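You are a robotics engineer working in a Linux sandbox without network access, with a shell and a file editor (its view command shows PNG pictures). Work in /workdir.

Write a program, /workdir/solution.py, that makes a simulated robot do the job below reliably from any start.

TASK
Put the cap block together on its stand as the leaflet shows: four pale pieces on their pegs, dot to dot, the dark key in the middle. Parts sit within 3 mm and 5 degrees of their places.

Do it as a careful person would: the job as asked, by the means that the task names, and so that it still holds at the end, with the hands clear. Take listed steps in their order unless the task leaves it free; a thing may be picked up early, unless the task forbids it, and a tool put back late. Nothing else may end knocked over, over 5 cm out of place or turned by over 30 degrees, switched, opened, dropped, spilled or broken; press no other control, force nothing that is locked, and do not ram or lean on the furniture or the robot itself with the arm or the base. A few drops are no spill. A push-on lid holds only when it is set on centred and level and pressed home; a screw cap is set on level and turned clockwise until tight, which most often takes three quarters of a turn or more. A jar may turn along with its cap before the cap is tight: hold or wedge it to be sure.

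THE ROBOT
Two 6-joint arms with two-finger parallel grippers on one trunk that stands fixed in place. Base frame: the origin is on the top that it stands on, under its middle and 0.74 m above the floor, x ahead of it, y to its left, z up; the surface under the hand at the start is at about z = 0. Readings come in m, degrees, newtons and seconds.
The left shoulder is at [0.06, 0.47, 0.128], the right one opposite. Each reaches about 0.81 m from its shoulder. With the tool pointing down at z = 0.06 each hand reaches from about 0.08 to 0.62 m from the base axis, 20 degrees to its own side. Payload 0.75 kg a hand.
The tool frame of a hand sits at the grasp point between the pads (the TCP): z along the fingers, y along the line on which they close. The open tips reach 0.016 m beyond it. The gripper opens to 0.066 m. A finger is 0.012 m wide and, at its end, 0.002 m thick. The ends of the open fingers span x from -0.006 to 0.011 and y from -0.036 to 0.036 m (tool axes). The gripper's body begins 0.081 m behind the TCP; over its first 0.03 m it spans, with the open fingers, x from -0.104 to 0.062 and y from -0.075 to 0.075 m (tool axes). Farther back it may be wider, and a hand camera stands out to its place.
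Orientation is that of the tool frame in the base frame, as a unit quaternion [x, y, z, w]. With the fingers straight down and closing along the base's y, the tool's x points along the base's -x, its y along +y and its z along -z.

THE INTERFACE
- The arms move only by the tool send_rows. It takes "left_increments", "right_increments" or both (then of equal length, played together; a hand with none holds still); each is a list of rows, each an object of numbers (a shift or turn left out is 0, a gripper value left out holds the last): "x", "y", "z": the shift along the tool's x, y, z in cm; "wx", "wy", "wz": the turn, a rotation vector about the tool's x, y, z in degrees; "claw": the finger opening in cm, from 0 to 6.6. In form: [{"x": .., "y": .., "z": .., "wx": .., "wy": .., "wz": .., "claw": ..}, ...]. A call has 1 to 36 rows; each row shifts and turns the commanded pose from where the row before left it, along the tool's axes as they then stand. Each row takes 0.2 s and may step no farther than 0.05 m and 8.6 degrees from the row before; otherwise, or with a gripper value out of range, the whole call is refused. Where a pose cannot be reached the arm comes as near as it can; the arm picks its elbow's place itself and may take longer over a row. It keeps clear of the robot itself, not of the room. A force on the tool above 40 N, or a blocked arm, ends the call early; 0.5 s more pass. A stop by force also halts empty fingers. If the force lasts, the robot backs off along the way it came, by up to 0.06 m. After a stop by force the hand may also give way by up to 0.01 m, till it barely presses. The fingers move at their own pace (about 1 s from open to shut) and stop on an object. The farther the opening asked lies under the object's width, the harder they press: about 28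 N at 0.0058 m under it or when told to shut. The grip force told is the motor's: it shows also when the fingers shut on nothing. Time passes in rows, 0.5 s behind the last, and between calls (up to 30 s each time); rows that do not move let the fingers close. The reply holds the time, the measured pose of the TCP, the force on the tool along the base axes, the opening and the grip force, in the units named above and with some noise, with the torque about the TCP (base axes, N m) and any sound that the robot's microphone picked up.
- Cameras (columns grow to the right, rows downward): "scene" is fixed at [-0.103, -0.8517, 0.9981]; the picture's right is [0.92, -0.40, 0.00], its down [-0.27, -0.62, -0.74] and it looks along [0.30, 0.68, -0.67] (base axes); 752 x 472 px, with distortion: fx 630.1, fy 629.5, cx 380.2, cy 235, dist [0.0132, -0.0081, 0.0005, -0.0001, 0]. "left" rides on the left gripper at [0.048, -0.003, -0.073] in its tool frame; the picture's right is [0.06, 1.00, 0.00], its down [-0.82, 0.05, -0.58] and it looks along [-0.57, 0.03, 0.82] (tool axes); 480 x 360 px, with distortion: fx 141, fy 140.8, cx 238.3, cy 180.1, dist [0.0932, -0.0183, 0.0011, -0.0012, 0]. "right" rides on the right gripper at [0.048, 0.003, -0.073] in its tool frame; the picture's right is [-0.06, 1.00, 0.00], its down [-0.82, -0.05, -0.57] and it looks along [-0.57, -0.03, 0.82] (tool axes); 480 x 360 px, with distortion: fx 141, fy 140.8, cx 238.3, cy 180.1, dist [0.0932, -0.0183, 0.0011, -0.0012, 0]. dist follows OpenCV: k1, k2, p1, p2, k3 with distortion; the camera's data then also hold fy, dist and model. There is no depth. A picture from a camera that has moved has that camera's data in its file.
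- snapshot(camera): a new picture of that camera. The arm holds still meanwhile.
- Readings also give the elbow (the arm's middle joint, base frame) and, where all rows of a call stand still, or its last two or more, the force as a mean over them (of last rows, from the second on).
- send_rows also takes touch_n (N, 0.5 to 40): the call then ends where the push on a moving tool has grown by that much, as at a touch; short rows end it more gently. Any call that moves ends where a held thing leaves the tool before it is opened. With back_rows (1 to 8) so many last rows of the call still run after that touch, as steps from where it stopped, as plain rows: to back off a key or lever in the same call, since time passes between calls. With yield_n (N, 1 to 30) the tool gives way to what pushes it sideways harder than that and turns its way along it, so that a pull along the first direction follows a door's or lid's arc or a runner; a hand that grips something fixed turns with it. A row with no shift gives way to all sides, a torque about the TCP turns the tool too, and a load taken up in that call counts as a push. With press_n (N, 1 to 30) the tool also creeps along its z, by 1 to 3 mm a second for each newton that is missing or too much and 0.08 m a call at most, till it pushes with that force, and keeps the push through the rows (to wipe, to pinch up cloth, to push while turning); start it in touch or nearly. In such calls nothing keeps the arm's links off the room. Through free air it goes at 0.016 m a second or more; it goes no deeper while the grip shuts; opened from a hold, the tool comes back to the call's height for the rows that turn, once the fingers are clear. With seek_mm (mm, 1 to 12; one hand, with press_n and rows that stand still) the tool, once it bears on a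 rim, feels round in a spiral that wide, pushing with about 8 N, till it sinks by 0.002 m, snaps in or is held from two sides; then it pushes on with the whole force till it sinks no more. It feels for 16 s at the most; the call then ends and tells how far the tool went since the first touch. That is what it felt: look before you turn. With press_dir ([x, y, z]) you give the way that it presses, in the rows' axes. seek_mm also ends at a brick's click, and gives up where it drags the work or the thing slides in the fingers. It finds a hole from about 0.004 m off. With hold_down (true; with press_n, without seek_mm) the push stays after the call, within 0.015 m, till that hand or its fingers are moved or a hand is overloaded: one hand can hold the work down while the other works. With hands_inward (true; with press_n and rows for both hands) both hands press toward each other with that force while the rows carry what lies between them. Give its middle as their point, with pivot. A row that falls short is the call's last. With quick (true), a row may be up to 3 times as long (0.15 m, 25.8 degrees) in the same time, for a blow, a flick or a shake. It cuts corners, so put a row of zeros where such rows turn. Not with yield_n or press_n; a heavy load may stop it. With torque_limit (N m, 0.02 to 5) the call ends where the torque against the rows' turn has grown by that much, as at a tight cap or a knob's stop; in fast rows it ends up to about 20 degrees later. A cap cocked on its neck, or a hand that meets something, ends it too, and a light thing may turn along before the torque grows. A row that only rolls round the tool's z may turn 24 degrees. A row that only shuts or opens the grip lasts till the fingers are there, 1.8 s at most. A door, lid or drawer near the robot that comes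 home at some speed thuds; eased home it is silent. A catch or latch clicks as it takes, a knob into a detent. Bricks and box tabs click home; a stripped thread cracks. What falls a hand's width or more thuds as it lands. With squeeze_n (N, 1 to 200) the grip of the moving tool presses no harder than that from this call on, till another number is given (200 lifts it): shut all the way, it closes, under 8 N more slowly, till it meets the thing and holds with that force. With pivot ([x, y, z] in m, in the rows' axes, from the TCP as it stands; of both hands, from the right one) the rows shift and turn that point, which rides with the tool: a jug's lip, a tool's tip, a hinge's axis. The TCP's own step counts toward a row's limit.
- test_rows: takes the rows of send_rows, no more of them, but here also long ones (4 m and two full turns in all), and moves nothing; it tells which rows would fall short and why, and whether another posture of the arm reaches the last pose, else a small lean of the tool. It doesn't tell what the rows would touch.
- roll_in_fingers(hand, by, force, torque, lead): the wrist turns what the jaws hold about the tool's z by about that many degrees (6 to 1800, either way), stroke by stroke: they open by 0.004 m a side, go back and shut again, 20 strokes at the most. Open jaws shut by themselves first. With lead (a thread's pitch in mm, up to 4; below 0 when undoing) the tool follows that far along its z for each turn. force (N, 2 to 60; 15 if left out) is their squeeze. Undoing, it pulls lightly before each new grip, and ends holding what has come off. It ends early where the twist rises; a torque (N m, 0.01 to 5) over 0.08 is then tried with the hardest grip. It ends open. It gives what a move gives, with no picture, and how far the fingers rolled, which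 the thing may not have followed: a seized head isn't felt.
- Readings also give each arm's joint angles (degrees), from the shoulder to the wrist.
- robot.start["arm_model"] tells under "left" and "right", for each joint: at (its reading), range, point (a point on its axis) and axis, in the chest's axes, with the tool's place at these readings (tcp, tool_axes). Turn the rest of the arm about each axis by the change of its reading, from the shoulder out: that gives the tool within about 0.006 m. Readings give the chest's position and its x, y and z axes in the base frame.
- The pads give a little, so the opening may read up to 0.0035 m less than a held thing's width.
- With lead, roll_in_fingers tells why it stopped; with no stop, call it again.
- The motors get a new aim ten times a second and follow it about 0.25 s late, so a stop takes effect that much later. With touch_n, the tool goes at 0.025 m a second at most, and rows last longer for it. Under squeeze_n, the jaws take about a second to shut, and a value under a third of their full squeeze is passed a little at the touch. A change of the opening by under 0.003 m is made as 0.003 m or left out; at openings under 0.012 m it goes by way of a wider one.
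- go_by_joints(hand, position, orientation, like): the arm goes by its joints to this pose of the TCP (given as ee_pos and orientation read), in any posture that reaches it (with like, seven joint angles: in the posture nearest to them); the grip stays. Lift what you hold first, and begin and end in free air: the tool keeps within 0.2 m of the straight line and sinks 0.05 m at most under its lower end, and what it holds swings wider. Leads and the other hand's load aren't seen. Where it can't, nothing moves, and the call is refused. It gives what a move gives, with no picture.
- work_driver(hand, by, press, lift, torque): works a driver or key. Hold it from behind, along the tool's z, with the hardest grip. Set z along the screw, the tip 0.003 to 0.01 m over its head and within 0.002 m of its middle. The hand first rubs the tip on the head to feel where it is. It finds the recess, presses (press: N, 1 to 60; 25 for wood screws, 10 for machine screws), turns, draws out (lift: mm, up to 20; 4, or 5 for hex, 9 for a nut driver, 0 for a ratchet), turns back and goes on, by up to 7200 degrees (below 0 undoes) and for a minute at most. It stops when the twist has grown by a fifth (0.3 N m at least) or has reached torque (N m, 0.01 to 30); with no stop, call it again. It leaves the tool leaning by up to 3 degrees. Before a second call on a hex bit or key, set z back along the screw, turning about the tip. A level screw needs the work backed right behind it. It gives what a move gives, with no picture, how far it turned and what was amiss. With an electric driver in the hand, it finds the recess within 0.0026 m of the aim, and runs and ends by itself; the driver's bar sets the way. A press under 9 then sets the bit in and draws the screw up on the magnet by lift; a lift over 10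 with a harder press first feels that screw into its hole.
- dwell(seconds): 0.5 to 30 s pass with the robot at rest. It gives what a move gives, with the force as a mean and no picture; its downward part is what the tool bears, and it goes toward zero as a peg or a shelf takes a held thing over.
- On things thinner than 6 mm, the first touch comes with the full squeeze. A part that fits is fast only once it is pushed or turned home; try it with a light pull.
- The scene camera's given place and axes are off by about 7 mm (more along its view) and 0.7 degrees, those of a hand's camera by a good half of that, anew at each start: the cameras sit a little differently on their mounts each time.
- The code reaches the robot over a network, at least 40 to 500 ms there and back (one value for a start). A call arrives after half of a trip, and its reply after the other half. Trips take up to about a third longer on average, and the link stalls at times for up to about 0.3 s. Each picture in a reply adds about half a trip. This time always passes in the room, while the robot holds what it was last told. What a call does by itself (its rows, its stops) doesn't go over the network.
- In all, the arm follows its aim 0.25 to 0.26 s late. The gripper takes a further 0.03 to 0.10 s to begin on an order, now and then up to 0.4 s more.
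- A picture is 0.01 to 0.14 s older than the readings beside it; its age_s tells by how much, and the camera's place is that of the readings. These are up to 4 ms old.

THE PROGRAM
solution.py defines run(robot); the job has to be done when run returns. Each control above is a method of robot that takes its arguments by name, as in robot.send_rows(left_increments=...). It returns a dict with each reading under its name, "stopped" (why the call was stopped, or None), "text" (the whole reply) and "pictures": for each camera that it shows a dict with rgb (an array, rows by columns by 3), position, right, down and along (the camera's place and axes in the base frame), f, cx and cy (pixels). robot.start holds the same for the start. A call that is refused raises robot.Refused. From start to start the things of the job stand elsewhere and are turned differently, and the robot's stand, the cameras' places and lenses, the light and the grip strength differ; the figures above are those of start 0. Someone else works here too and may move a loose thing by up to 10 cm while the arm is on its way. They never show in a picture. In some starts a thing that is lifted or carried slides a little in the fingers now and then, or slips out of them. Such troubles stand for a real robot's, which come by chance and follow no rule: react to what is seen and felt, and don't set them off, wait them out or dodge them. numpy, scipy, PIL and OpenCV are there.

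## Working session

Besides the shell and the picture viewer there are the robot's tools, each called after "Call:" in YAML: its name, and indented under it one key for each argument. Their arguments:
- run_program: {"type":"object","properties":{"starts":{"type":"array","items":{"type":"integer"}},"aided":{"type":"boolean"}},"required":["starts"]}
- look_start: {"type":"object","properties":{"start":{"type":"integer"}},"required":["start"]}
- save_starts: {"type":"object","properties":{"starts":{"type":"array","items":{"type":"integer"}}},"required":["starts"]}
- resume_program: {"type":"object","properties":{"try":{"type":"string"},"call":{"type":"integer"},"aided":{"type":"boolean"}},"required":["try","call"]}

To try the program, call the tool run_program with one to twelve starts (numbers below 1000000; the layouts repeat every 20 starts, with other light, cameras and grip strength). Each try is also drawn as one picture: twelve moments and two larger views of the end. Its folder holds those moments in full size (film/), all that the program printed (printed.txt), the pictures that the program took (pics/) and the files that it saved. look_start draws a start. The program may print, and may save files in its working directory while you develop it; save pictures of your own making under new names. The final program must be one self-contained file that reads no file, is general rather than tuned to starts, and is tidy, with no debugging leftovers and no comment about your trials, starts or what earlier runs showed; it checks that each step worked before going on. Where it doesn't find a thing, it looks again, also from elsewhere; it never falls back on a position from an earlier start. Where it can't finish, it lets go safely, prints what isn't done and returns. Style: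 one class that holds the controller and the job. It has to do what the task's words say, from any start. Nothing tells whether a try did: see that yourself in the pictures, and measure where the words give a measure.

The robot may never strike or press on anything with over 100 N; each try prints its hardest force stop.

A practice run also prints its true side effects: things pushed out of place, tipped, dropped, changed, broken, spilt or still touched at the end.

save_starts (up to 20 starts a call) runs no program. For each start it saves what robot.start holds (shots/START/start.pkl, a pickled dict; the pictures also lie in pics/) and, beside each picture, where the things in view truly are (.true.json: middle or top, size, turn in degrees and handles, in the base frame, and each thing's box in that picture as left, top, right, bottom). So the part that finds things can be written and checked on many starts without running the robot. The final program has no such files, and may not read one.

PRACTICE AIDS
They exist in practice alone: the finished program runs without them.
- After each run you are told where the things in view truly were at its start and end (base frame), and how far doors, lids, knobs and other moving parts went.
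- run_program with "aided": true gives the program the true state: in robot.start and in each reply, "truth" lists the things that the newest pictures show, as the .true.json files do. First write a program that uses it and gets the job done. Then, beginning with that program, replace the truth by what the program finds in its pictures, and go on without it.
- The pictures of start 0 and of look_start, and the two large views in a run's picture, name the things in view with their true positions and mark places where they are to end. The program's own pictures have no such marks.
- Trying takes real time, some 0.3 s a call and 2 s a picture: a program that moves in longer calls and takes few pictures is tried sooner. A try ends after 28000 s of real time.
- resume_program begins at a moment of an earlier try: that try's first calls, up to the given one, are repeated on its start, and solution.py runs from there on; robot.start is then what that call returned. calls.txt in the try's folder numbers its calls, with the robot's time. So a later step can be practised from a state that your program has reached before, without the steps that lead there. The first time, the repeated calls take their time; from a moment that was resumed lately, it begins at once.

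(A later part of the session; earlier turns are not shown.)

Call:
run_program:
  starts: [3000,3001,3002,3003,3004,3005,3006,3007,3008,3009,3010,3011]

```text
start 3000: the program ran to its end; ended at 475 s after 240 calls; force stops 0; side effects: none; picture: runs/055_start3000/film.png
truly, at the start (base frame, m): brow piece middle [0.185, 0.204, 0.044], turned -63.0 degrees; nape piece middle [0.223, -0.235, 0.043], turned -3.0 degrees; side piece middle [0.442, 0.098, 0.043], turned 10.0 degrees; side piece middle [0.379, 0.379, 0.043], turned -37.0 degrees; block key middle [0.496, 0.238, 0.044], turned 10.0 degrees
truly, at the end (base frame, m): brow piece middle [0.278, 0.02, 0.094], turned -90.0 degrees; nape piece middle [0.392, 0.02, 0.093], turned -90.0 degrees; side piece middle [0.335, 0.072, 0.093], turned -90.0 degrees; side piece middle [0.334, -0.033, 0.093], turned -90.0 degrees; block key middle [0.336, 0.019, 0.094], turned -90.0 degrees
The cap block is together.

start 3001: the program ran to its end; ended at 649 s after 297 calls; force stops 0; side effects: none; picture: runs/055_start3001/film.png
truly, at the start (base frame, m): brow piece middle [0.398, 0.182, 0.044], turned -51.0 degrees; nape piece middle [0.293, -0.318, 0.043], turned -18.0 degrees; side piece middle [0.426, -0.201, 0.043], turned 163.0 degrees; side piece middle [0.286, 0.403, 0.043], turned -150.0 degrees; block key middle [0.539, -0.002, 0.044], turned 10.0 degrees; cap block leaflet middle [0.692, 0.081, 0.133], turned -91.0 degrees
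truly, at the end (base frame, m): brow piece middle [0.277, 0.02, 0.094], turned -89.0 degrees; nape piece middle [0.392, 0.02, 0.093], turned -90.0 degrees; side piece middle [0.335, 0.072, 0.093], turned -90.0 degrees; side piece middle [0.334, -0.033, 0.093], turned -90.0 degrees; block key middle [0.335, 0.019, 0.094], turned -89.0 degrees
The cap block is together.

start 3002: the program ran to its end; ended at 900 s after 437 calls; force stops 0; side effects: none; picture: runs/055_start3002/film.png
truly, at the start (base frame, m): brow piece middle [0.065, 0.263, 0.044], turned -44.0 degrees; nape piece middle [0.032, -0.245, 0.043], turned -40.0 degrees; side piece middle [0.337, -0.229, 0.043], turned -129.0 degrees; side piece middle [0.249, 0.357, 0.043], turned 84.0 degrees; block key middle [0.253, 0.256, 0.044], turned 32.0 degrees; cap block leaflet middle [0.524, 0.09, 0.133], turned -94.0 degrees
truly, at the end (base frame, m): brow piece middle [0.127, 0.07, 0.094], turned -90.0 degrees; nape piece middle [0.242, 0.07, 0.093], turned -90.0 degrees; side piece middle [0.185, 0.122, 0.093], turned -90.0 degrees; side piece middle [0.184, 0.017, 0.093], turned -90.0 degrees; block key middle [0.185, 0.069, 0.094], turned -90.0 degrees
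The green side has slipped out of the fingers.
The green side has slipped out of the fingers.
The green side has slipped out of the fingers.
The black side has slipped out of the fingers.
The black side sits badly in the fingers and is put back.
The cap block is together.

start 3003: the program ran to its end; ended at 530 s after 280 calls; force stops 0; side effects: none; picture: runs/055_start3003/film.png
truly, at the start (base frame, m): brow piece middle [0.275, 0.205, 0.044], turned -105.0 degrees; nape piece middle [0.319, -0.18, 0.043], turned -20.0 degrees; side piece middle [0.458, -0.086, 0.043], turned -7.0 degrees; side piece middle [0.414, 0.277, 0.043], turned 176.0 degrees; block key middle [0.426, 0.114, 0.044], turned -99.0 degrees; cap block leaflet middle [0.672, 0.122, 0.133], turned -93.0 degrees
truly, at the end (base frame, m): brow piece middle [0.277, 0.02, 0.094], turned -90.0 degrees; nape piece middle [0.393, 0.02, 0.093], turned -90.0 degrees; side piece middle [0.335, 0.072, 0.093], turned -90.0 degrees; side piece middle [0.335, -0.032, 0.093], turned -90.0 degrees; block key middle [0.335, 0.02, 0.094], turned -90.0 degrees
The brow has slipped out of the fingers.
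The green side sits badly in the fingers and is put back.
The cap block is together.

start 3004: the program ran to its end; ended at 656 s after 320 calls; force stops 0; side effects: none; picture: runs/055_start3004/film.png
truly, at the start (base frame, m): brow piece middle [0.297, 0.176, 0.044], turned -94.0 degrees; nape piece middle [0.314, -0.259, 0.043], turned -25.0 degrees; side piece middle [0.202, -0.12, 0.043], turned 69.0 degrees; side piece middle [0.393, 0.345, 0.043], turned 56.0 degrees; block key middle [0.453, 0.228, 0.044], turned -88.0 degrees; cap block leaflet middle [0.515, -0.077, 0.133], turned -94.0 degrees
truly, at the end (base frame, m): brow piece middle [0.227, 0.02, 0.094], turned -90.0 degrees; nape piece middle [0.342, 0.02, 0.093], turned -90.0 degrees; side piece middle [0.285, 0.073, 0.093], turned -90.0 degrees; side piece middle [0.285, -0.032, 0.093], turned -90.0 degrees; block key middle [0.284, 0.019, 0.094], turned -90.0 degrees
The nape sits badly in the fingers and is put back.
The green side sits badly in the fingers and is put back.
The cap block is together.

start 3005: the program ran to its end; ended at 501 s after 225 calls; force stops 0; side effects: none; picture: runs/055_start3005/film.png
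truly, at the start (base frame, m): brow piece middle [0.228, 0.098, 0.044], turned -102.0 degrees; nape piece middle [0.29, -0.284, 0.043], turned -14.0 degrees; side piece middle [0.128, -0.163, 0.043], turned -130.0 degrees; side piece middle [0.431, -0.013, 0.043], turned -154.0 degrees; block key middle [0.367, 0.176, 0.044], turned 16.0 degrees; cap block leaflet middle [0.626, -0.205, 0.133], turned -90.0 degrees
truly, at the end (base frame, m): brow piece middle [0.227, -0.08, 0.094], turned -90.0 degrees; nape piece middle [0.342, -0.08, 0.093], turned -90.0 degrees; side piece middle [0.284, -0.028, 0.093], turned -90.0 degrees; side piece middle [0.284, -0.132, 0.093], turned -90.0 degrees; block key middle [0.284, -0.079, 0.094], turned -90.0 degrees
The cap block is together.

start 3006: the program ran to its end; ended at 483 s after 230 calls; force stops 0; side effects: none; picture: runs/055_start3006/film.png
truly, at the start (base frame, m): brow piece middle [0.132, 0.116, 0.044], turned -76.0 degrees; nape piece middle [0.14, -0.192, 0.043], turned -40.0 degrees; side piece middle [0.313, -0.252, 0.043], turned 32.0 degrees; side piece middle [0.31, 0.003, 0.043], turned -174.0 degrees; block key middle [0.285, 0.168, 0.044], turned -144.0 degrees; cap block leaflet middle [0.522, 0.058, 0.133], turned -96.0 degrees
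truly, at the end (base frame, m): brow piece middle [0.127, -0.03, 0.094], turned -90.0 degrees; nape piece middle [0.243, -0.03, 0.093], turned -90.0 degrees; side piece middle [0.185, 0.023, 0.093], turned -90.0 degrees; side piece middle [0.185, -0.083, 0.093], turned -90.0 degrees; block key middle [0.184, -0.03, 0.094], turned -90.0 degrees
The cap block is together.

start 3007: the program ran to its end; ended at 510 s after 265 calls; force stops 0; side effects: none; picture: runs/055_start3007/film.png
truly, at the start (base frame, m): brow piece middle [0.207, 0.168, 0.044], turned -51.0 degrees; nape piece middle [0.264, -0.293, 0.043], turned -21.0 degrees; side piece middle [0.298, -0.095, 0.043], turned -59.0 degrees; side piece middle [0.313, 0.333, 0.043], turned -7.0 degrees; block key middle [0.421, 0.175, 0.044], turned 129.0 degrees; cap block leaflet middle [0.579, -0.008, 0.133], turned -88.0 degrees
truly, at the end (base frame, m): brow piece middle [0.177, 0.02, 0.094], turned -90.0 degrees; nape piece middle [0.292, 0.02, 0.093], turned -90.0 degrees; side piece middle [0.235, 0.072, 0.093], turned -90.0 degrees; side piece middle [0.234, -0.033, 0.093], turned -90.0 degrees; block key middle [0.235, 0.019, 0.094], turned -90.0 degrees
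The green side sits badly in the fingers and is put back.
The cap block is together.

start 3008: the program ran to its end; ended at 506 s after 251 calls; force stops 0; side effects: none; picture: runs/055_start3008/film.png
truly, at the start (base frame, m): brow piece middle [0.319, 0.146, 0.044], turned -34.0 degrees; nape piece middle [0.376, -0.356, 0.043], turned -49.0 degrees; side piece middle [0.272, -0.235, 0.043], turned 99.0 degrees; side piece middle [0.271, 0.282, 0.043], turned 120.0 degrees; block key middle [0.4, 0.038, 0.044], turned 164.0 degrees; cap block leaflet middle [0.633, -0.068, 0.133], turned -94.0 degrees
truly, at the end (base frame, m): brow piece middle [0.227, -0.08, 0.094], turned -90.0 degrees; nape piece middle [0.343, -0.08, 0.093], turned -90.0 degrees; side piece middle [0.285, -0.027, 0.093], turned -90.0 degrees; side piece middle [0.285, -0.132, 0.093], turned -90.0 degrees; block key middle [0.285, -0.08, 0.094], turned -90.0 degrees
The green side sits badly in the fingers and is put back.
The cap block is together.

start 3009: the program ran to its end; ended at 479 s after 233 calls; force stops 0; side effects: none; picture: runs/055_start3009/film.png
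truly, at the start (base frame, m): brow piece middle [0.187, 0.07, 0.044], turned -102.0 degrees; nape piece middle [0.4, -0.366, 0.043], turned 5.0 degrees; side piece middle [0.326, -0.157, 0.043], turned -104.0 degrees; side piece middle [0.443, 0.29, 0.043], turned -162.0 degrees; block key middle [0.342, 0.107, 0.044], turned -128.0 degrees; cap block leaflet middle [0.685, 0.011, 0.133], turned -93.0 degrees
truly, at the end (base frame, m): brow piece middle [0.277, -0.03, 0.094], turned -90.0 degrees; nape piece middle [0.392, -0.03, 0.093], turned -90.0 degrees; side piece middle [0.335, 0.023, 0.093], turned -90.0 degrees; side piece middle [0.335, -0.082, 0.093], turned -90.0 degrees; block key middle [0.336, -0.029, 0.094], turned -89.0 degrees
The cap block is together.

start 3010: the program ran to its end; ended at 683 s after 320 calls; force stops 0; side effects: none; picture: runs/055_start3010/film.png
truly, at the start (base frame, m): brow piece middle [0.294, 0.256, 0.044], turned -85.0 degrees; nape piece middle [0.23, -0.296, 0.043], turned 8.0 degrees; side piece middle [0.238, -0.101, 0.043], turned 89.0 degrees; side piece middle [0.452, 0.313, 0.043], turned -112.0 degrees; block key middle [0.411, 0.082, 0.044], turned 83.0 degrees; cap block leaflet middle [0.627, -0.035, 0.133], turned -88.0 degrees
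truly, at the end (base frame, m): brow piece middle [0.227, 0.02, 0.094], turned -90.0 degrees; nape piece middle [0.343, 0.02, 0.093], turned -90.0 degrees; side piece middle [0.285, 0.072, 0.093], turned -90.0 degrees; side piece middle [0.285, -0.032, 0.093], turned -90.0 degrees; block key middle [0.285, 0.02, 0.094], turned -90.0 degrees
The black side sits badly in the fingers and is put back.
The cap block is together.

start 3011: the program ran to its end; ended at 633 s after 269 calls; force stops 0; side effects: none; picture: runs/055_start3011/film.png
truly, at the start (base frame, m): brow piece middle [0.197, 0.163, 0.044], turned -33.0 degrees; nape piece middle [0.198, -0.328, 0.043], turned 5.0 degrees; side piece middle [0.463, -0.006, 0.043], turned -175.0 degrees; side piece middle [0.418, 0.289, 0.043], turned 173.0 degrees; block key middle [0.144, -0.037, 0.044], turned 135.0 degrees; cap block leaflet middle [0.627, 0.071, 0.133], turned -89.0 degrees
truly, at the end (base frame, m): brow piece middle [0.227, -0.03, 0.094], turned -90.0 degrees; nape piece middle [0.343, -0.03, 0.093], turned -90.0 degrees; side piece middle [0.285, 0.022, 0.093], turned -90.0 degrees; side piece middle [0.285, -0.082, 0.093], turned -90.0 degrees; block key middle [0.284, -0.03, 0.094], turned -90.0 degrees
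The cap block is together.
```

View /workdir/runs/055_start3002/film.png

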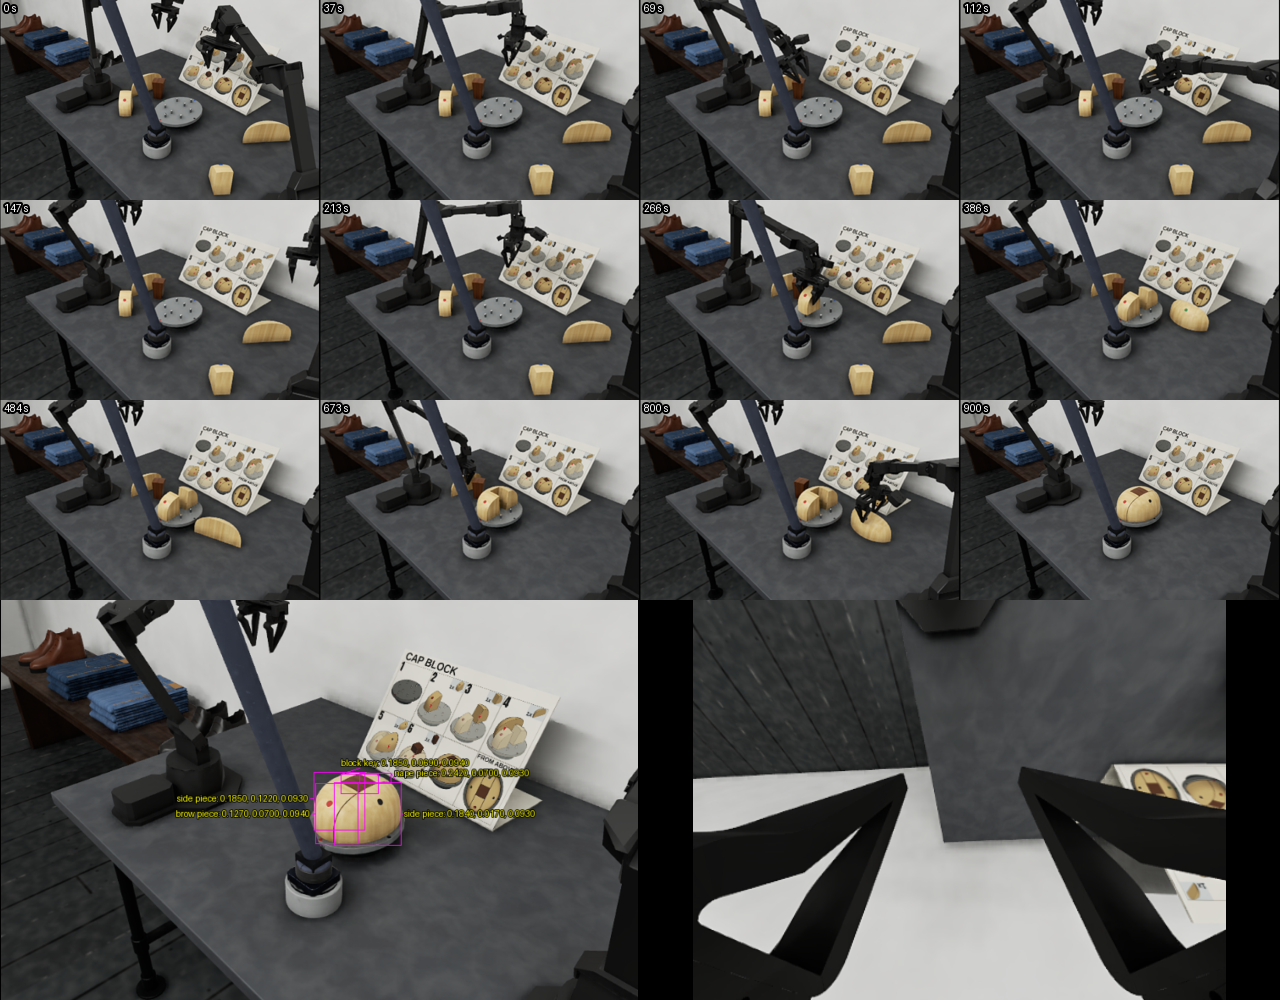

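```bash
cd /workdir; ls runs/055_start3002 runs/055_start3002/film; grep -il "thud" runs/055_*/calls.txt; head -20 runs/055_start3002/calls.txt | cut -c1-250
```

```text
runs/055_start3002:
calls.txt
film
film.png
pics
printed.txt
solution.py

runs/055_start3002/film:
00_0s.png
01_37s.png
02_69s.png
03_112s.png
04_147s.png
05_213s.png
06_266s.png
07_386s.png
08_484s.png
09_673s.png
10_800s.png
11_900s.png
1 1.4 s send_rows
2 2.6 s go_by_joints
3 3.8 s send_rows
4 5.8 s go_by_joints
5 5.9 s snapshot
6 10.2 s go_by_joints
7 16.8 s send_rows
8 16.8 s snapshot
9 22.0 s send_rows
10 22.2 s snapshot
11 30.8 s send_rows
12 31.6 s go_by_joints
13 37.2 s send_rows
14 37.2 s snapshot
15 42.4 s send_rows
16 42.5 s snapshot
17 51.6 s send_rows
18 51.7 s snapshot
19 60.2 s send_rows
20 60.3 s snapshot
```

Call:
run_program:
  starts: [3012,3013,3014,3015,3016,3017,3018,3019,3022,3024,3026,3031]

```text
start 3012: the program ran to its end; ended at 463 s after 212 calls; force stops 0; side effects: none; picture: runs/056_start3012/film.png
truly, at the start (base frame, m): brow piece middle [0.229, 0.214, 0.044], turned -43.0 degrees; nape piece middle [0.328, -0.289, 0.043], turned -54.0 degrees; side piece middle [0.274, -0.17, 0.043], turned -82.0 degrees; side piece middle [0.372, 0.13, 0.043], turned 151.0 degrees; block key middle [0.367, -0.074, 0.044], turned -22.0 degrees; cap block leaflet middle [0.559, -0.111, 0.133], turned -88.0 degrees
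truly, at the end (base frame, m): brow piece middle [0.178, 0.02, 0.094], turned -90.0 degrees; nape piece middle [0.293, 0.02, 0.093], turned -90.0 degrees; side piece middle [0.235, 0.073, 0.093], turned -90.0 degrees; side piece middle [0.235, -0.032, 0.093], turned -90.0 degrees; block key middle [0.236, 0.021, 0.094], turned -90.0 degrees
The cap block is together.

start 3013: the program ran to its end; ended at 455 s after 213 calls; force stops 0; side effects: none; picture: runs/056_start3013/film.png
truly, at the start (base frame, m): brow piece middle [0.244, 0.213, 0.044], turned -109.0 degrees; nape piece middle [0.307, -0.224, 0.043], turned -38.0 degrees; side piece middle [0.294, -0.053, 0.043], turned -74.0 degrees; side piece middle [0.485, 0.33, 0.043], turned 105.0 degrees; block key middle [0.385, 0.219, 0.044], turned 7.0 degrees; cap block leaflet middle [0.63, -0.014, 0.133], turned -100.0 degrees
truly, at the end (base frame, m): brow piece middle [0.277, 0.07, 0.094], turned -90.0 degrees; nape piece middle [0.393, 0.07, 0.093], turned -90.0 degrees; side piece middle [0.335, 0.123, 0.093], turned -90.0 degrees; side piece middle [0.335, 0.017, 0.093], turned -91.0 degrees; block key middle [0.335, 0.069, 0.094], turned -90.0 degrees
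The cap block is together.

start 3014: the program ran to its end; ended at 621 s after 259 calls; force stops 0; side effects: none; picture: runs/056_start3014/film.png
truly, at the start (base frame, m): brow piece middle [0.239, 0.152, 0.044], turned -103.0 degrees; nape piece middle [0.191, -0.172, 0.043], turned -43.0 degrees; side piece middle [0.385, -0.096, 0.043], turned 120.0 degrees; side piece middle [0.34, 0.393, 0.043], turned 171.0 degrees; block key middle [0.415, 0.201, 0.044], turned 104.0 degrees; cap block leaflet middle [0.668, 0.114, 0.133], turned -100.0 degrees
truly, at the end (base frame, m): brow piece middle [0.277, 0.02, 0.094], turned -90.0 degrees; nape piece middle [0.393, 0.02, 0.093], turned -90.0 degrees; side piece middle [0.335, 0.072, 0.093], turned -90.0 degrees; side piece middle [0.334, -0.032, 0.093], turned -90.0 degrees; block key middle [0.334, 0.021, 0.094], turned -90.0 degrees
The cap block is together.

start 3015: the program ran to its end; ended at 496 s after 222 calls; force stops 0; side effects: none; picture: runs/056_start3015/film.png
truly, at the start (base frame, m): brow piece middle [0.274, 0.037, 0.044], turned -51.0 degrees; nape piece middle [0.201, -0.363, 0.043], turned -36.0 degrees; side piece middle [0.264, -0.227, 0.043], turned 106.0 degrees; side piece middle [0.503, 0.314, 0.043], turned -119.0 degrees; block key middle [0.449, 0.094, 0.044], turned -25.0 degrees; cap block leaflet middle [0.671, -0.084, 0.133], turned -95.0 degrees
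truly, at the end (base frame, m): brow piece middle [0.277, -0.08, 0.094], turned -90.0 degrees; nape piece middle [0.392, -0.08, 0.093], turned -90.0 degrees; side piece middle [0.334, -0.027, 0.093], turned -90.0 degrees; side piece middle [0.335, -0.132, 0.093], turned -90.0 degrees; block key middle [0.334, -0.08, 0.094], turned -90.0 degrees
The cap block is together.

start 3016: the program ran to its end; ended at 558 s after 264 calls; force stops 0; side effects: none; picture: runs/056_start3016/film.png
truly, at the start (base frame, m): brow piece middle [0.312, 0.13, 0.044], turned -76.0 degrees; nape piece middle [0.217, -0.328, 0.043], turned -32.0 degrees; side piece middle [0.336, -0.352, 0.043], turned -174.0 degrees; side piece middle [0.169, 0.307, 0.043], turned 49.0 degrees; block key middle [0.408, -0.05, 0.044], turned -144.0 degrees; cap block leaflet middle [0.575, -0.108, 0.133], turned -95.0 degrees
truly, at the end (base frame, m): brow piece middle [0.177, -0.08, 0.094], turned -90.0 degrees; nape piece middle [0.293, -0.08, 0.093], turned -90.0 degrees; side piece middle [0.234, -0.028, 0.093], turned -90.0 degrees; side piece middle [0.234, -0.133, 0.093], turned -90.0 degrees; block key middle [0.236, -0.079, 0.094], turned -90.0 degrees
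The cap block is together.

start 3017: the program ran to its end; ended at 553 s after 267 calls; force stops 0; side effects: none; picture: runs/056_start3017/film.png
truly, at the start (base frame, m): brow piece middle [0.165, 0.036, 0.044], turned -80.0 degrees; nape piece middle [0.186, -0.306, 0.043], turned 22.0 degrees; side piece middle [0.497, -0.313, 0.043], turned 6.0 degrees; side piece middle [0.357, 0.223, 0.043], turned -106.0 degrees; block key middle [0.417, 0.351, 0.044], turned -136.0 degrees; cap block leaflet middle [0.612, 0.025, 0.133], turned -90.0 degrees
truly, at the end (base frame, m): brow piece middle [0.227, -0.08, 0.094], turned -90.0 degrees; nape piece middle [0.343, -0.08, 0.093], turned -90.0 degrees; side piece middle [0.285, -0.027, 0.093], turned -90.0 degrees; side piece middle [0.285, -0.132, 0.093], turned -90.0 degrees; block key middle [0.286, -0.08, 0.094], turned -90.0 degrees
The key has slipped out of the fingers.
The cap block is together.

start 3018: the program ran to its end; ended at 800 s after 365 calls; force stops 0; side effects: none; picture: runs/056_start3018/film.png
truly, at the start (base frame, m): brow piece middle [0.112, 0.155, 0.044], turned -95.0 degrees; nape piece middle [0.29, -0.322, 0.043], turned -22.0 degrees; side piece middle [0.285, -0.222, 0.043], turned 82.0 degrees; side piece middle [0.337, 0.29, 0.043], turned -79.0 degrees; block key middle [0.402, 0.071, 0.044], turned 39.0 degrees; cap block leaflet middle [0.569, -0.021, 0.133], turned -93.0 degrees
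truly, at the end (base frame, m): brow piece middle [0.177, -0.03, 0.094], turned -90.0 degrees; nape piece middle [0.293, -0.03, 0.093], turned -90.0 degrees; side piece middle [0.235, 0.022, 0.093], turned -90.0 degrees; side piece middle [0.235, -0.082, 0.093], turned -90.0 degrees; block key middle [0.236, -0.03, 0.094], turned -90.0 degrees
The green side has slipped out of the fingers.
The black side has slipped out of the fingers.
The key has slipped out of the fingers.
The key has slipped out of the fingers.
The cap block is together.

start 3019: the program ran to its end; ended at 408 s after 210 calls; force stops 0; side effects: none; picture: runs/056_start3019/film.png
truly, at the start (base frame, m): brow piece middle [0.11, 0.222, 0.044], turned -36.0 degrees; nape piece middle [0.284, -0.29, 0.043], turned -47.0 degrees; side piece middle [0.248, -0.167, 0.043], turned -89.0 degrees; side piece middle [0.348, 0.394, 0.043], turned -171.0 degrees; block key middle [0.336, 0.109, 0.044], turned -176.0 degrees; cap block leaflet middle [0.565, 0.01, 0.133], turned -90.0 degrees
truly, at the end (base frame, m): brow piece middle [0.177, 0.02, 0.094], turned -90.0 degrees; nape piece middle [0.292, 0.02, 0.093], turned -90.0 degrees; side piece middle [0.235, 0.072, 0.093], turned -90.0 degrees; side piece middle [0.234, -0.032, 0.093], turned -90.0 degrees; block key middle [0.235, 0.02, 0.094], turned -90.0 degrees
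The cap block is together.

start 3022: the program ran to its end; ended at 583 s after 264 calls; force stops 0; side effects: none; picture: runs/056_start3022/film.png
truly, at the start (base frame, m): brow piece middle [0.065, 0.263, 0.044], turned -44.0 degrees; nape piece middle [0.032, -0.245, 0.043], turned -40.0 degrees; side piece middle [0.337, -0.229, 0.043], turned -129.0 degrees; side piece middle [0.249, 0.357, 0.043], turned 84.0 degrees; block key middle [0.253, 0.256, 0.044], turned 32.0 degrees; cap block leaflet middle [0.524, 0.09, 0.133], turned -94.0 degrees
truly, at the end (base frame, m): brow piece middle [0.128, 0.07, 0.094], turned -90.0 degrees; nape piece middle [0.243, 0.07, 0.093], turned -90.0 degrees; side piece middle [0.184, 0.123, 0.093], turned -90.0 degrees; side piece middle [0.185, 0.017, 0.093], turned -90.0 degrees; block key middle [0.185, 0.069, 0.094], turned -90.0 degrees
The key has slipped out of the fingers.
The cap block is together.

start 3024: the program ran to its end; ended at 509 s after 242 calls; force stops 0; side effects: none; picture: runs/056_start3024/film.png
truly, at the start (base frame, m): brow piece middle [0.297, 0.176, 0.044], turned -94.0 degrees; nape piece middle [0.314, -0.259, 0.043], turned -25.0 degrees; side piece middle [0.202, -0.12, 0.043], turned 69.0 degrees; side piece middle [0.393, 0.345, 0.043], turned 56.0 degrees; block key middle [0.453, 0.228, 0.044], turned -88.0 degrees; cap block leaflet middle [0.515, -0.077, 0.133], turned -94.0 degrees
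truly, at the end (base frame, m): brow piece middle [0.227, 0.02, 0.094], turned -89.0 degrees; nape piece middle [0.343, 0.02, 0.093], turned -90.0 degrees; side piece middle [0.285, 0.072, 0.093], turned -90.0 degrees; side piece middle [0.285, -0.033, 0.093], turned -90.0 degrees; block key middle [0.285, 0.02, 0.094], turned -90.0 degrees
The cap block is together.

start 3026: the program ran to its end; ended at 508 s after 230 calls; force stops 0; side effects: none; picture: runs/056_start3026/film.png
truly, at the start (base frame, m): brow piece middle [0.132, 0.116, 0.044], turned -76.0 degrees; nape piece middle [0.14, -0.192, 0.043], turned -40.0 degrees; side piece middle [0.313, -0.252, 0.043], turned 32.0 degrees; side piece middle [0.31, 0.003, 0.043], turned -174.0 degrees; block key middle [0.285, 0.168, 0.044], turned -144.0 degrees; cap block leaflet middle [0.522, 0.058, 0.133], turned -96.0 degrees
truly, at the end (base frame, m): brow piece middle [0.127, -0.03, 0.094], turned -90.0 degrees; nape piece middle [0.242, -0.03, 0.093], turned -90.0 degrees; side piece middle [0.185, 0.022, 0.093], turned -90.0 degrees; side piece middle [0.184, -0.083, 0.093], turned -90.0 degrees; block key middle [0.184, -0.031, 0.094], turned -90.0 degrees
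The cap block is together.

start 3031: the program ran to its end; ended at 576 s after 280 calls; force stops 0; side effects: none; picture: runs/056_start3031/film.png
truly, at the start (base frame, m): brow piece middle [0.197, 0.163, 0.044], turned -33.0 degrees; nape piece middle [0.198, -0.328, 0.043], turned 5.0 degrees; side piece middle [0.463, -0.006, 0.043], turned -175.0 degrees; side piece middle [0.418, 0.289, 0.043], turned 173.0 degrees; block key middle [0.144, -0.037, 0.044], turned 135.0 degrees; cap block leaflet middle [0.627, 0.071, 0.133], turned -89.0 degrees
truly, at the end (base frame, m): brow piece middle [0.227, -0.03, 0.094], turned -90.0 degrees; nape piece middle [0.343, -0.03, 0.093], turned -90.0 degrees; side piece middle [0.285, 0.022, 0.093], turned -90.0 degrees; side piece middle [0.284, -0.083, 0.093], turned -90.0 degrees; block key middle [0.285, -0.031, 0.094], turned -90.0 degrees
The black side sits badly in the fingers and is put back.
The cap block is together.
```

```bash
cd /workdir; python3 - <<'E'
import glob
from PIL import Image, ImageDraw
runs=sorted(glob.glob('runs/05[56]_start*'))
W,H=320,200
sheet=Image.new('RGB',(W*6,H*4))
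for i,r in enumerate(runs):
    im=Image.open(sorted(glob.glob(r+'/film/*.png'))[-1]).convert('RGB')
    w,h=im.size
    im=im.crop((int(w*.25),int(h*.15),int(w*.9),int(h*.8))).resize((W,H),Image.LANCZOS)
    ImageDraw.Draw(im).text((4,4),r[-4:],fill='yellow')
    sheet.paste(im,(W*(i%6),H*(i//6)))
sheet.save('v/final_ends.png')
E
for r in runs/05[56]_start*; do cmp -s $r/solution.py solution.py || echo differs $r; done
echo slips; cat runs/05[56]_*/printed.txt | grep -c slipped; grep -l slipped runs/05[56]_*/printed.txt | wc -l
echo putback; cat runs/05[56]_*/printed.txt | grep -c "put back"; grep -l "put back" runs/05[56]_*/printed.txt | wc -l
grep -L "is together" runs/05[56]_*/printed.txt; grep "Not " runs/05[56]_*/printed.txt; grep -n "#" solution.py
```

```text
slips
11
5
putback
8
7
25:# The block and its stand (m).
33:# The directions in a piece's frame that can point down after it has fallen over.
40:# The arms.
42:FOLDED = 155 * DEG  # With the elbow bent farther, a low hand meets the arm's own base.
51:# Where the fingers hold each piece (x, z), and where it waits before it is let down into its place.
57:# Ways for a hand to look at a point: distance (m), and the tool's lean, slant and roll (degrees).
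62:# Six filter states belong to each of these: a hand's joint offsets, or a frame's turn and shift.
510:    # ---- What is believed -------------------------------------------------------------------
590:    # ---- Seeing -----------------------------------------------------------------------------
846:    # ---- Moving -----------------------------------------------------------------------------
943:    # ---- Planning ---------------------------------------------------------------------------
1212:    # ---- The job ----------------------------------------------------------------------------
```

View /workdir/v/final_ends.png

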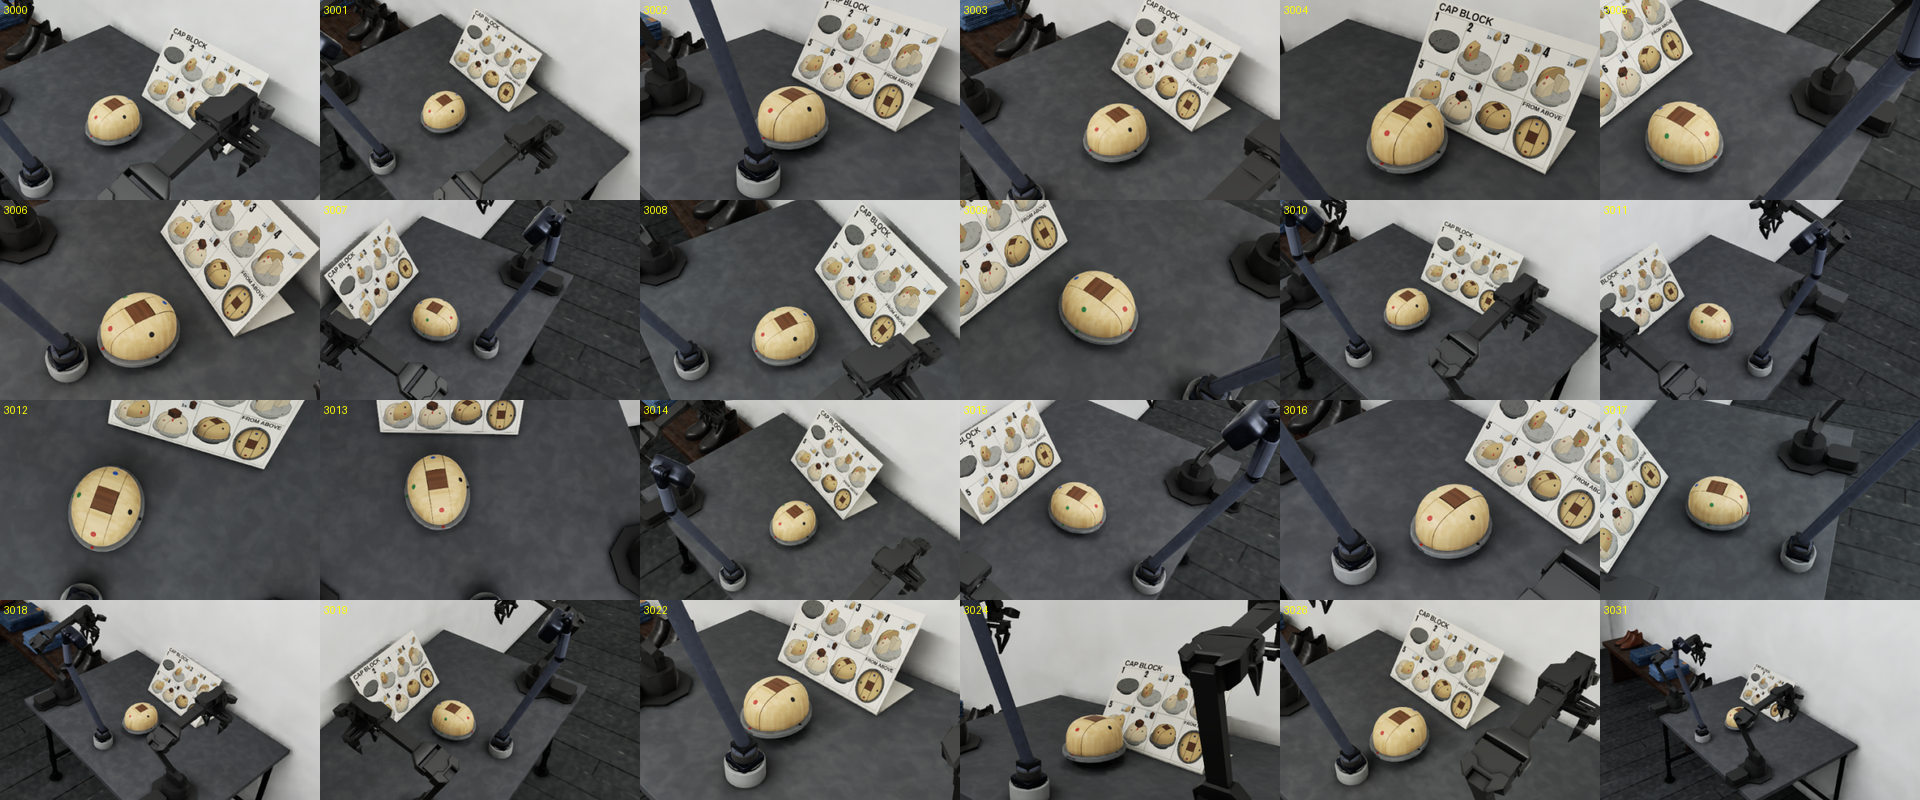

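View /workdir/runs/056_start3018/film.png

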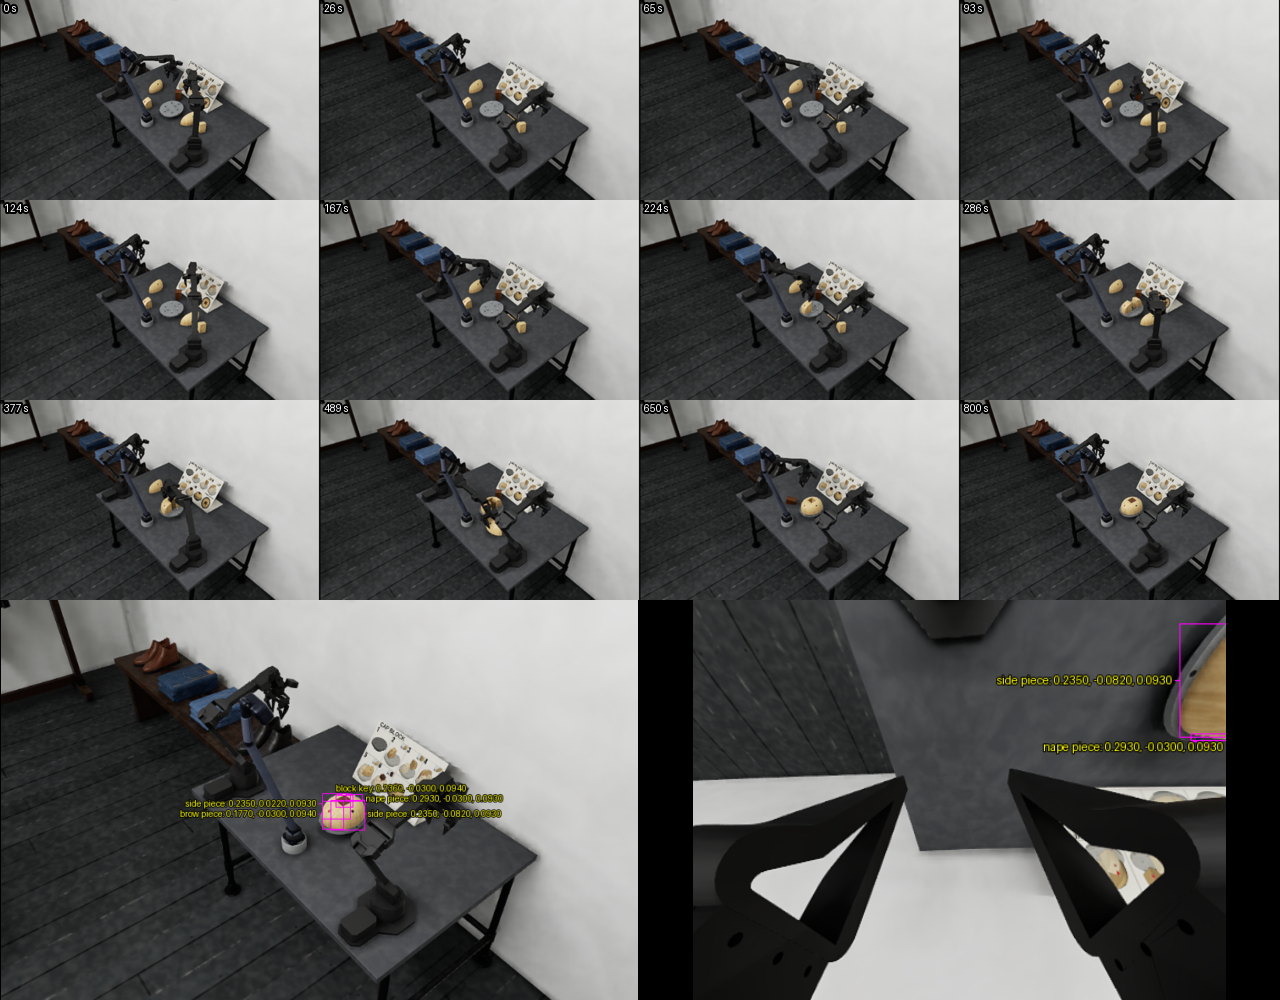

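Call:
run_program:
  starts: [41200,52321,63442,74563,85684,96705,107826,118947,129068,230189,341210,452331]

```text
start 41200: the program ran to its end; ended at 548 s after 295 calls; force stops 0; side effects: none; picture: runs/057_start41200/film.png
truly, at the start (base frame, m): brow piece middle [0.185, 0.204, 0.044], turned -63.0 degrees; nape piece middle [0.223, -0.235, 0.043], turned -3.0 degrees; side piece middle [0.442, 0.098, 0.043], turned 10.0 degrees; side piece middle [0.379, 0.379, 0.043], turned -37.0 degrees; block key middle [0.496, 0.238, 0.044], turned 10.0 degrees; cap block leaflet middle [0.65, -0.102, 0.133], turned -90.0 degrees
truly, at the end (base frame, m): brow piece middle [0.277, 0.02, 0.094], turned -90.0 degrees; nape piece middle [0.393, 0.02, 0.093], turned -90.0 degrees; side piece middle [0.335, 0.073, 0.093], turned -90.0 degrees; side piece middle [0.334, -0.032, 0.093], turned -90.0 degrees; block key middle [0.335, 0.02, 0.094], turned -90.0 degrees
The brow has slipped out of the fingers.
The cap block is together.

start 52321: the program ran to its end; ended at 535 s after 260 calls; force stops 0; side effects: none; picture: runs/057_start52321/film.png
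truly, at the start (base frame, m): brow piece middle [0.398, 0.182, 0.044], turned -51.0 degrees; nape piece middle [0.293, -0.318, 0.043], turned -18.0 degrees; side piece middle [0.426, -0.201, 0.043], turned 163.0 degrees; side piece middle [0.286, 0.403, 0.043], turned -150.0 degrees; block key middle [0.539, -0.002, 0.044], turned 10.0 degrees; cap block leaflet middle [0.692, 0.081, 0.133], turned -91.0 degrees
truly, at the end (base frame, m): brow piece middle [0.277, 0.02, 0.094], turned -90.0 degrees; nape piece middle [0.392, 0.02, 0.093], turned -90.0 degrees; side piece middle [0.334, 0.072, 0.093], turned -90.0 degrees; side piece middle [0.334, -0.033, 0.093], turned -90.0 degrees; block key middle [0.335, 0.019, 0.094], turned -90.0 degrees
The cap block is together.

start 63442: the program ran to its end; ended at 546 s after 237 calls; force stops 0; side effects: none; picture: runs/057_start63442/film.png
truly, at the start (base frame, m): brow piece middle [0.065, 0.263, 0.044], turned -44.0 degrees; nape piece middle [0.032, -0.245, 0.043], turned -40.0 degrees; side piece middle [0.337, -0.229, 0.043], turned -129.0 degrees; side piece middle [0.249, 0.357, 0.043], turned 84.0 degrees; block key middle [0.253, 0.256, 0.044], turned 32.0 degrees; cap block leaflet middle [0.524, 0.09, 0.133], turned -94.0 degrees
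truly, at the end (base frame, m): brow piece middle [0.127, 0.07, 0.094], turned -90.0 degrees; nape piece middle [0.242, 0.07, 0.093], turned -90.0 degrees; side piece middle [0.184, 0.123, 0.093], turned -90.0 degrees; side piece middle [0.185, 0.018, 0.093], turned -90.0 degrees; block key middle [0.184, 0.07, 0.094], turned -90.0 degrees
The cap block is together.

start 74563: the program ran to its end; ended at 586 s after 260 calls; force stops 0; side effects: none; picture: runs/057_start74563/film.png
truly, at the start (base frame, m): brow piece middle [0.275, 0.205, 0.044], turned -105.0 degrees; nape piece middle [0.319, -0.18, 0.043], turned -20.0 degrees; side piece middle [0.458, -0.086, 0.043], turned -7.0 degrees; side piece middle [0.414, 0.277, 0.043], turned 176.0 degrees; block key middle [0.426, 0.114, 0.044], turned -99.0 degrees; cap block leaflet middle [0.672, 0.122, 0.133], turned -93.0 degrees
truly, at the end (base frame, m): brow piece middle [0.277, 0.02, 0.094], turned -90.0 degrees; nape piece middle [0.393, 0.02, 0.093], turned -90.0 degrees; side piece middle [0.334, 0.073, 0.093], turned -90.0 degrees; side piece middle [0.334, -0.033, 0.093], turned -90.0 degrees; block key middle [0.335, 0.02, 0.094], turned -90.0 degrees
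The cap block is together.

start 85684: the program ran to its end; ended at 802 s after 408 calls; force stops 0; side effects: none; picture: runs/057_start85684/film.png
truly, at the start (base frame, m): brow piece middle [0.297, 0.176, 0.044], turned -94.0 degrees; nape piece middle [0.314, -0.259, 0.043], turned -25.0 degrees; side piece middle [0.202, -0.12, 0.043], turned 69.0 degrees; side piece middle [0.393, 0.345, 0.043], turned 56.0 degrees; block key middle [0.453, 0.228, 0.044], turned -88.0 degrees; cap block leaflet middle [0.515, -0.076, 0.133], turned -94.0 degrees
truly, at the end (base frame, m): brow piece middle [0.227, 0.02, 0.094], turned -90.0 degrees; nape piece middle [0.342, 0.02, 0.093], turned -90.0 degrees; side piece middle [0.285, 0.072, 0.093], turned -90.0 degrees; side piece middle [0.284, -0.033, 0.093], turned -90.0 degrees; block key middle [0.285, 0.02, 0.094], turned -90.0 degrees
The brow sits badly in the fingers and is put back.
The nape has slipped out of the fingers.
The green side has slipped out of the fingers.
The key has slipped out of the fingers.
The cap block is together.

start 96705: the program ran to its end; ended at 451 s after 234 calls; force stops 0; side effects: none; picture: runs/057_start96705/film.png
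truly, at the start (base frame, m): brow piece middle [0.228, 0.098, 0.044], turned -102.0 degrees; nape piece middle [0.29, -0.284, 0.043], turned -14.0 degrees; side piece middle [0.128, -0.163, 0.043], turned -130.0 degrees; side piece middle [0.431, -0.013, 0.043], turned -154.0 degrees; block key middle [0.367, 0.176, 0.044], turned 16.0 degrees; cap block leaflet middle [0.626, -0.205, 0.133], turned -90.0 degrees
truly, at the end (base frame, m): brow piece middle [0.228, -0.081, 0.094], turned -90.0 degrees; nape piece middle [0.343, -0.08, 0.093], turned -90.0 degrees; side piece middle [0.285, -0.028, 0.093], turned -90.0 degrees; side piece middle [0.285, -0.132, 0.093], turned -90.0 degrees; block key middle [0.286, -0.08, 0.094], turned -90.0 degrees
The key has slipped out of the fingers.
The cap block is together.

start 107826: the program ran to its end; ended at 493 s after 213 calls; force stops 0; side effects: none; picture: runs/057_start107826/film.png
truly, at the start (base frame, m): brow piece middle [0.132, 0.116, 0.044], turned -76.0 degrees; nape piece middle [0.14, -0.192, 0.043], turned -40.0 degrees; side piece middle [0.313, -0.252, 0.043], turned 32.0 degrees; side piece middle [0.31, 0.003, 0.043], turned -174.0 degrees; block key middle [0.285, 0.168, 0.044], turned -144.0 degrees; cap block leaflet middle [0.522, 0.058, 0.133], turned -96.0 degrees
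truly, at the end (base frame, m): brow piece middle [0.127, -0.03, 0.094], turned -90.0 degrees; nape piece middle [0.242, -0.03, 0.093], turned -90.0 degrees; side piece middle [0.184, 0.022, 0.093], turned -90.0 degrees; side piece middle [0.185, -0.082, 0.093], turned -90.0 degrees; block key middle [0.185, -0.03, 0.094], turned -91.0 degrees
The cap block is together.

start 118947: the program ran to its end; ended at 509 s after 252 calls; force stops 0; side effects: none; picture: runs/057_start118947/film.png
truly, at the start (base frame, m): brow piece middle [0.207, 0.168, 0.044], turned -51.0 degrees; nape piece middle [0.264, -0.293, 0.043], turned -21.0 degrees; side piece middle [0.298, -0.095, 0.043], turned -59.0 degrees; side piece middle [0.313, 0.333, 0.043], turned -7.0 degrees; block key middle [0.421, 0.175, 0.044], turned 129.0 degrees; cap block leaflet middle [0.579, -0.008, 0.133], turned -88.0 degrees
truly, at the end (base frame, m): brow piece middle [0.177, 0.02, 0.094], turned -90.0 degrees; nape piece middle [0.293, 0.02, 0.093], turned -90.0 degrees; side piece middle [0.235, 0.072, 0.093], turned -91.0 degrees; side piece middle [0.235, -0.033, 0.093], turned -90.0 degrees; block key middle [0.235, 0.019, 0.094], turned -90.0 degrees
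The green side sits badly in the fingers and is put back.
The cap block is together.

start 129068: the program ran to its end; ended at 483 s after 233 calls; force stops 0; side effects: none; picture: runs/057_start129068/film.png
truly, at the start (base frame, m): brow piece middle [0.319, 0.146, 0.044], turned -34.0 degrees; nape piece middle [0.376, -0.356, 0.043], turned -49.0 degrees; side piece middle [0.272, -0.235, 0.043], turned 99.0 degrees; side piece middle [0.271, 0.282, 0.043], turned 120.0 degrees; block key middle [0.4, 0.038, 0.044], turned 164.0 degrees; cap block leaflet middle [0.633, -0.068, 0.133], turned -94.0 degrees
truly, at the end (base frame, m): brow piece middle [0.227, -0.08, 0.094], turned -90.0 degrees; nape piece middle [0.343, -0.08, 0.093], turned -90.0 degrees; side piece middle [0.285, -0.028, 0.093], turned -90.0 degrees; side piece middle [0.284, -0.133, 0.093], turned -90.0 degrees; block key middle [0.286, -0.081, 0.094], turned -89.0 degrees
The cap block is together.

start 230189: the program ran to its end; ended at 497 s after 233 calls; force stops 0; side effects: none; picture: runs/057_start230189/film.png
truly, at the start (base frame, m): brow piece middle [0.187, 0.07, 0.044], turned -102.0 degrees; nape piece middle [0.4, -0.366, 0.043], turned 5.0 degrees; side piece middle [0.326, -0.157, 0.043], turned -104.0 degrees; side piece middle [0.443, 0.29, 0.043], turned -162.0 degrees; block key middle [0.342, 0.107, 0.044], turned -128.0 degrees; cap block leaflet middle [0.685, 0.012, 0.133], turned -93.0 degrees
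truly, at the end (base frame, m): brow piece middle [0.278, -0.03, 0.094], turned -90.0 degrees; nape piece middle [0.392, -0.03, 0.093], turned -90.0 degrees; side piece middle [0.335, 0.022, 0.093], turned -90.0 degrees; side piece middle [0.335, -0.082, 0.093], turned -90.0 degrees; block key middle [0.335, -0.029, 0.094], turned -90.0 degrees
The cap block is together.

start 341210: the program ran to its end; ended at 582 s after 237 calls; force stops 0; side effects: none; picture: runs/057_start341210/film.png
truly, at the start (base frame, m): brow piece middle [0.294, 0.256, 0.044], turned -85.0 degrees; nape piece middle [0.23, -0.296, 0.043], turned 8.0 degrees; side piece middle [0.238, -0.101, 0.043], turned 89.0 degrees; side piece middle [0.452, 0.313, 0.043], turned -112.0 degrees; block key middle [0.411, 0.082, 0.044], turned 83.0 degrees; cap block leaflet middle [0.627, -0.035, 0.133], turned -88.0 degrees
truly, at the end (base frame, m): brow piece middle [0.227, 0.02, 0.094], turned -90.0 degrees; nape piece middle [0.343, 0.02, 0.093], turned -90.0 degrees; side piece middle [0.285, 0.072, 0.093], turned -90.0 degrees; side piece middle [0.285, -0.033, 0.093], turned -90.0 degrees; block key middle [0.284, 0.02, 0.094], turned -90.0 degrees
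The cap block is together.

start 452331: the program ran to its end; ended at 656 s after 317 calls; force stops 0; side effects: none; picture: runs/057_start452331/film.png
truly, at the start (base frame, m): brow piece middle [0.197, 0.163, 0.044], turned -33.0 degrees; nape piece middle [0.198, -0.328, 0.043], turned 5.0 degrees; side piece middle [0.463, -0.006, 0.043], turned -175.0 degrees; side piece middle [0.418, 0.289, 0.043], turned 173.0 degrees; block key middle [0.144, -0.037, 0.044], turned 135.0 degrees; cap block leaflet middle [0.627, 0.071, 0.133], turned -89.0 degrees
truly, at the end (base frame, m): brow piece middle [0.227, -0.03, 0.094], turned -91.0 degrees; nape piece middle [0.342, -0.03, 0.093], turned -90.0 degrees; side piece middle [0.285, 0.022, 0.093], turned -90.0 degrees; side piece middle [0.284, -0.082, 0.093], turned -90.0 degrees; block key middle [0.285, -0.03, 0.094], turned -91.0 degrees
The nape sits badly in the fingers and is put back.
The green side sits badly in the fingers and is put back.
The green side sits badly in the fingers and is put back.
The cap block is together.
```

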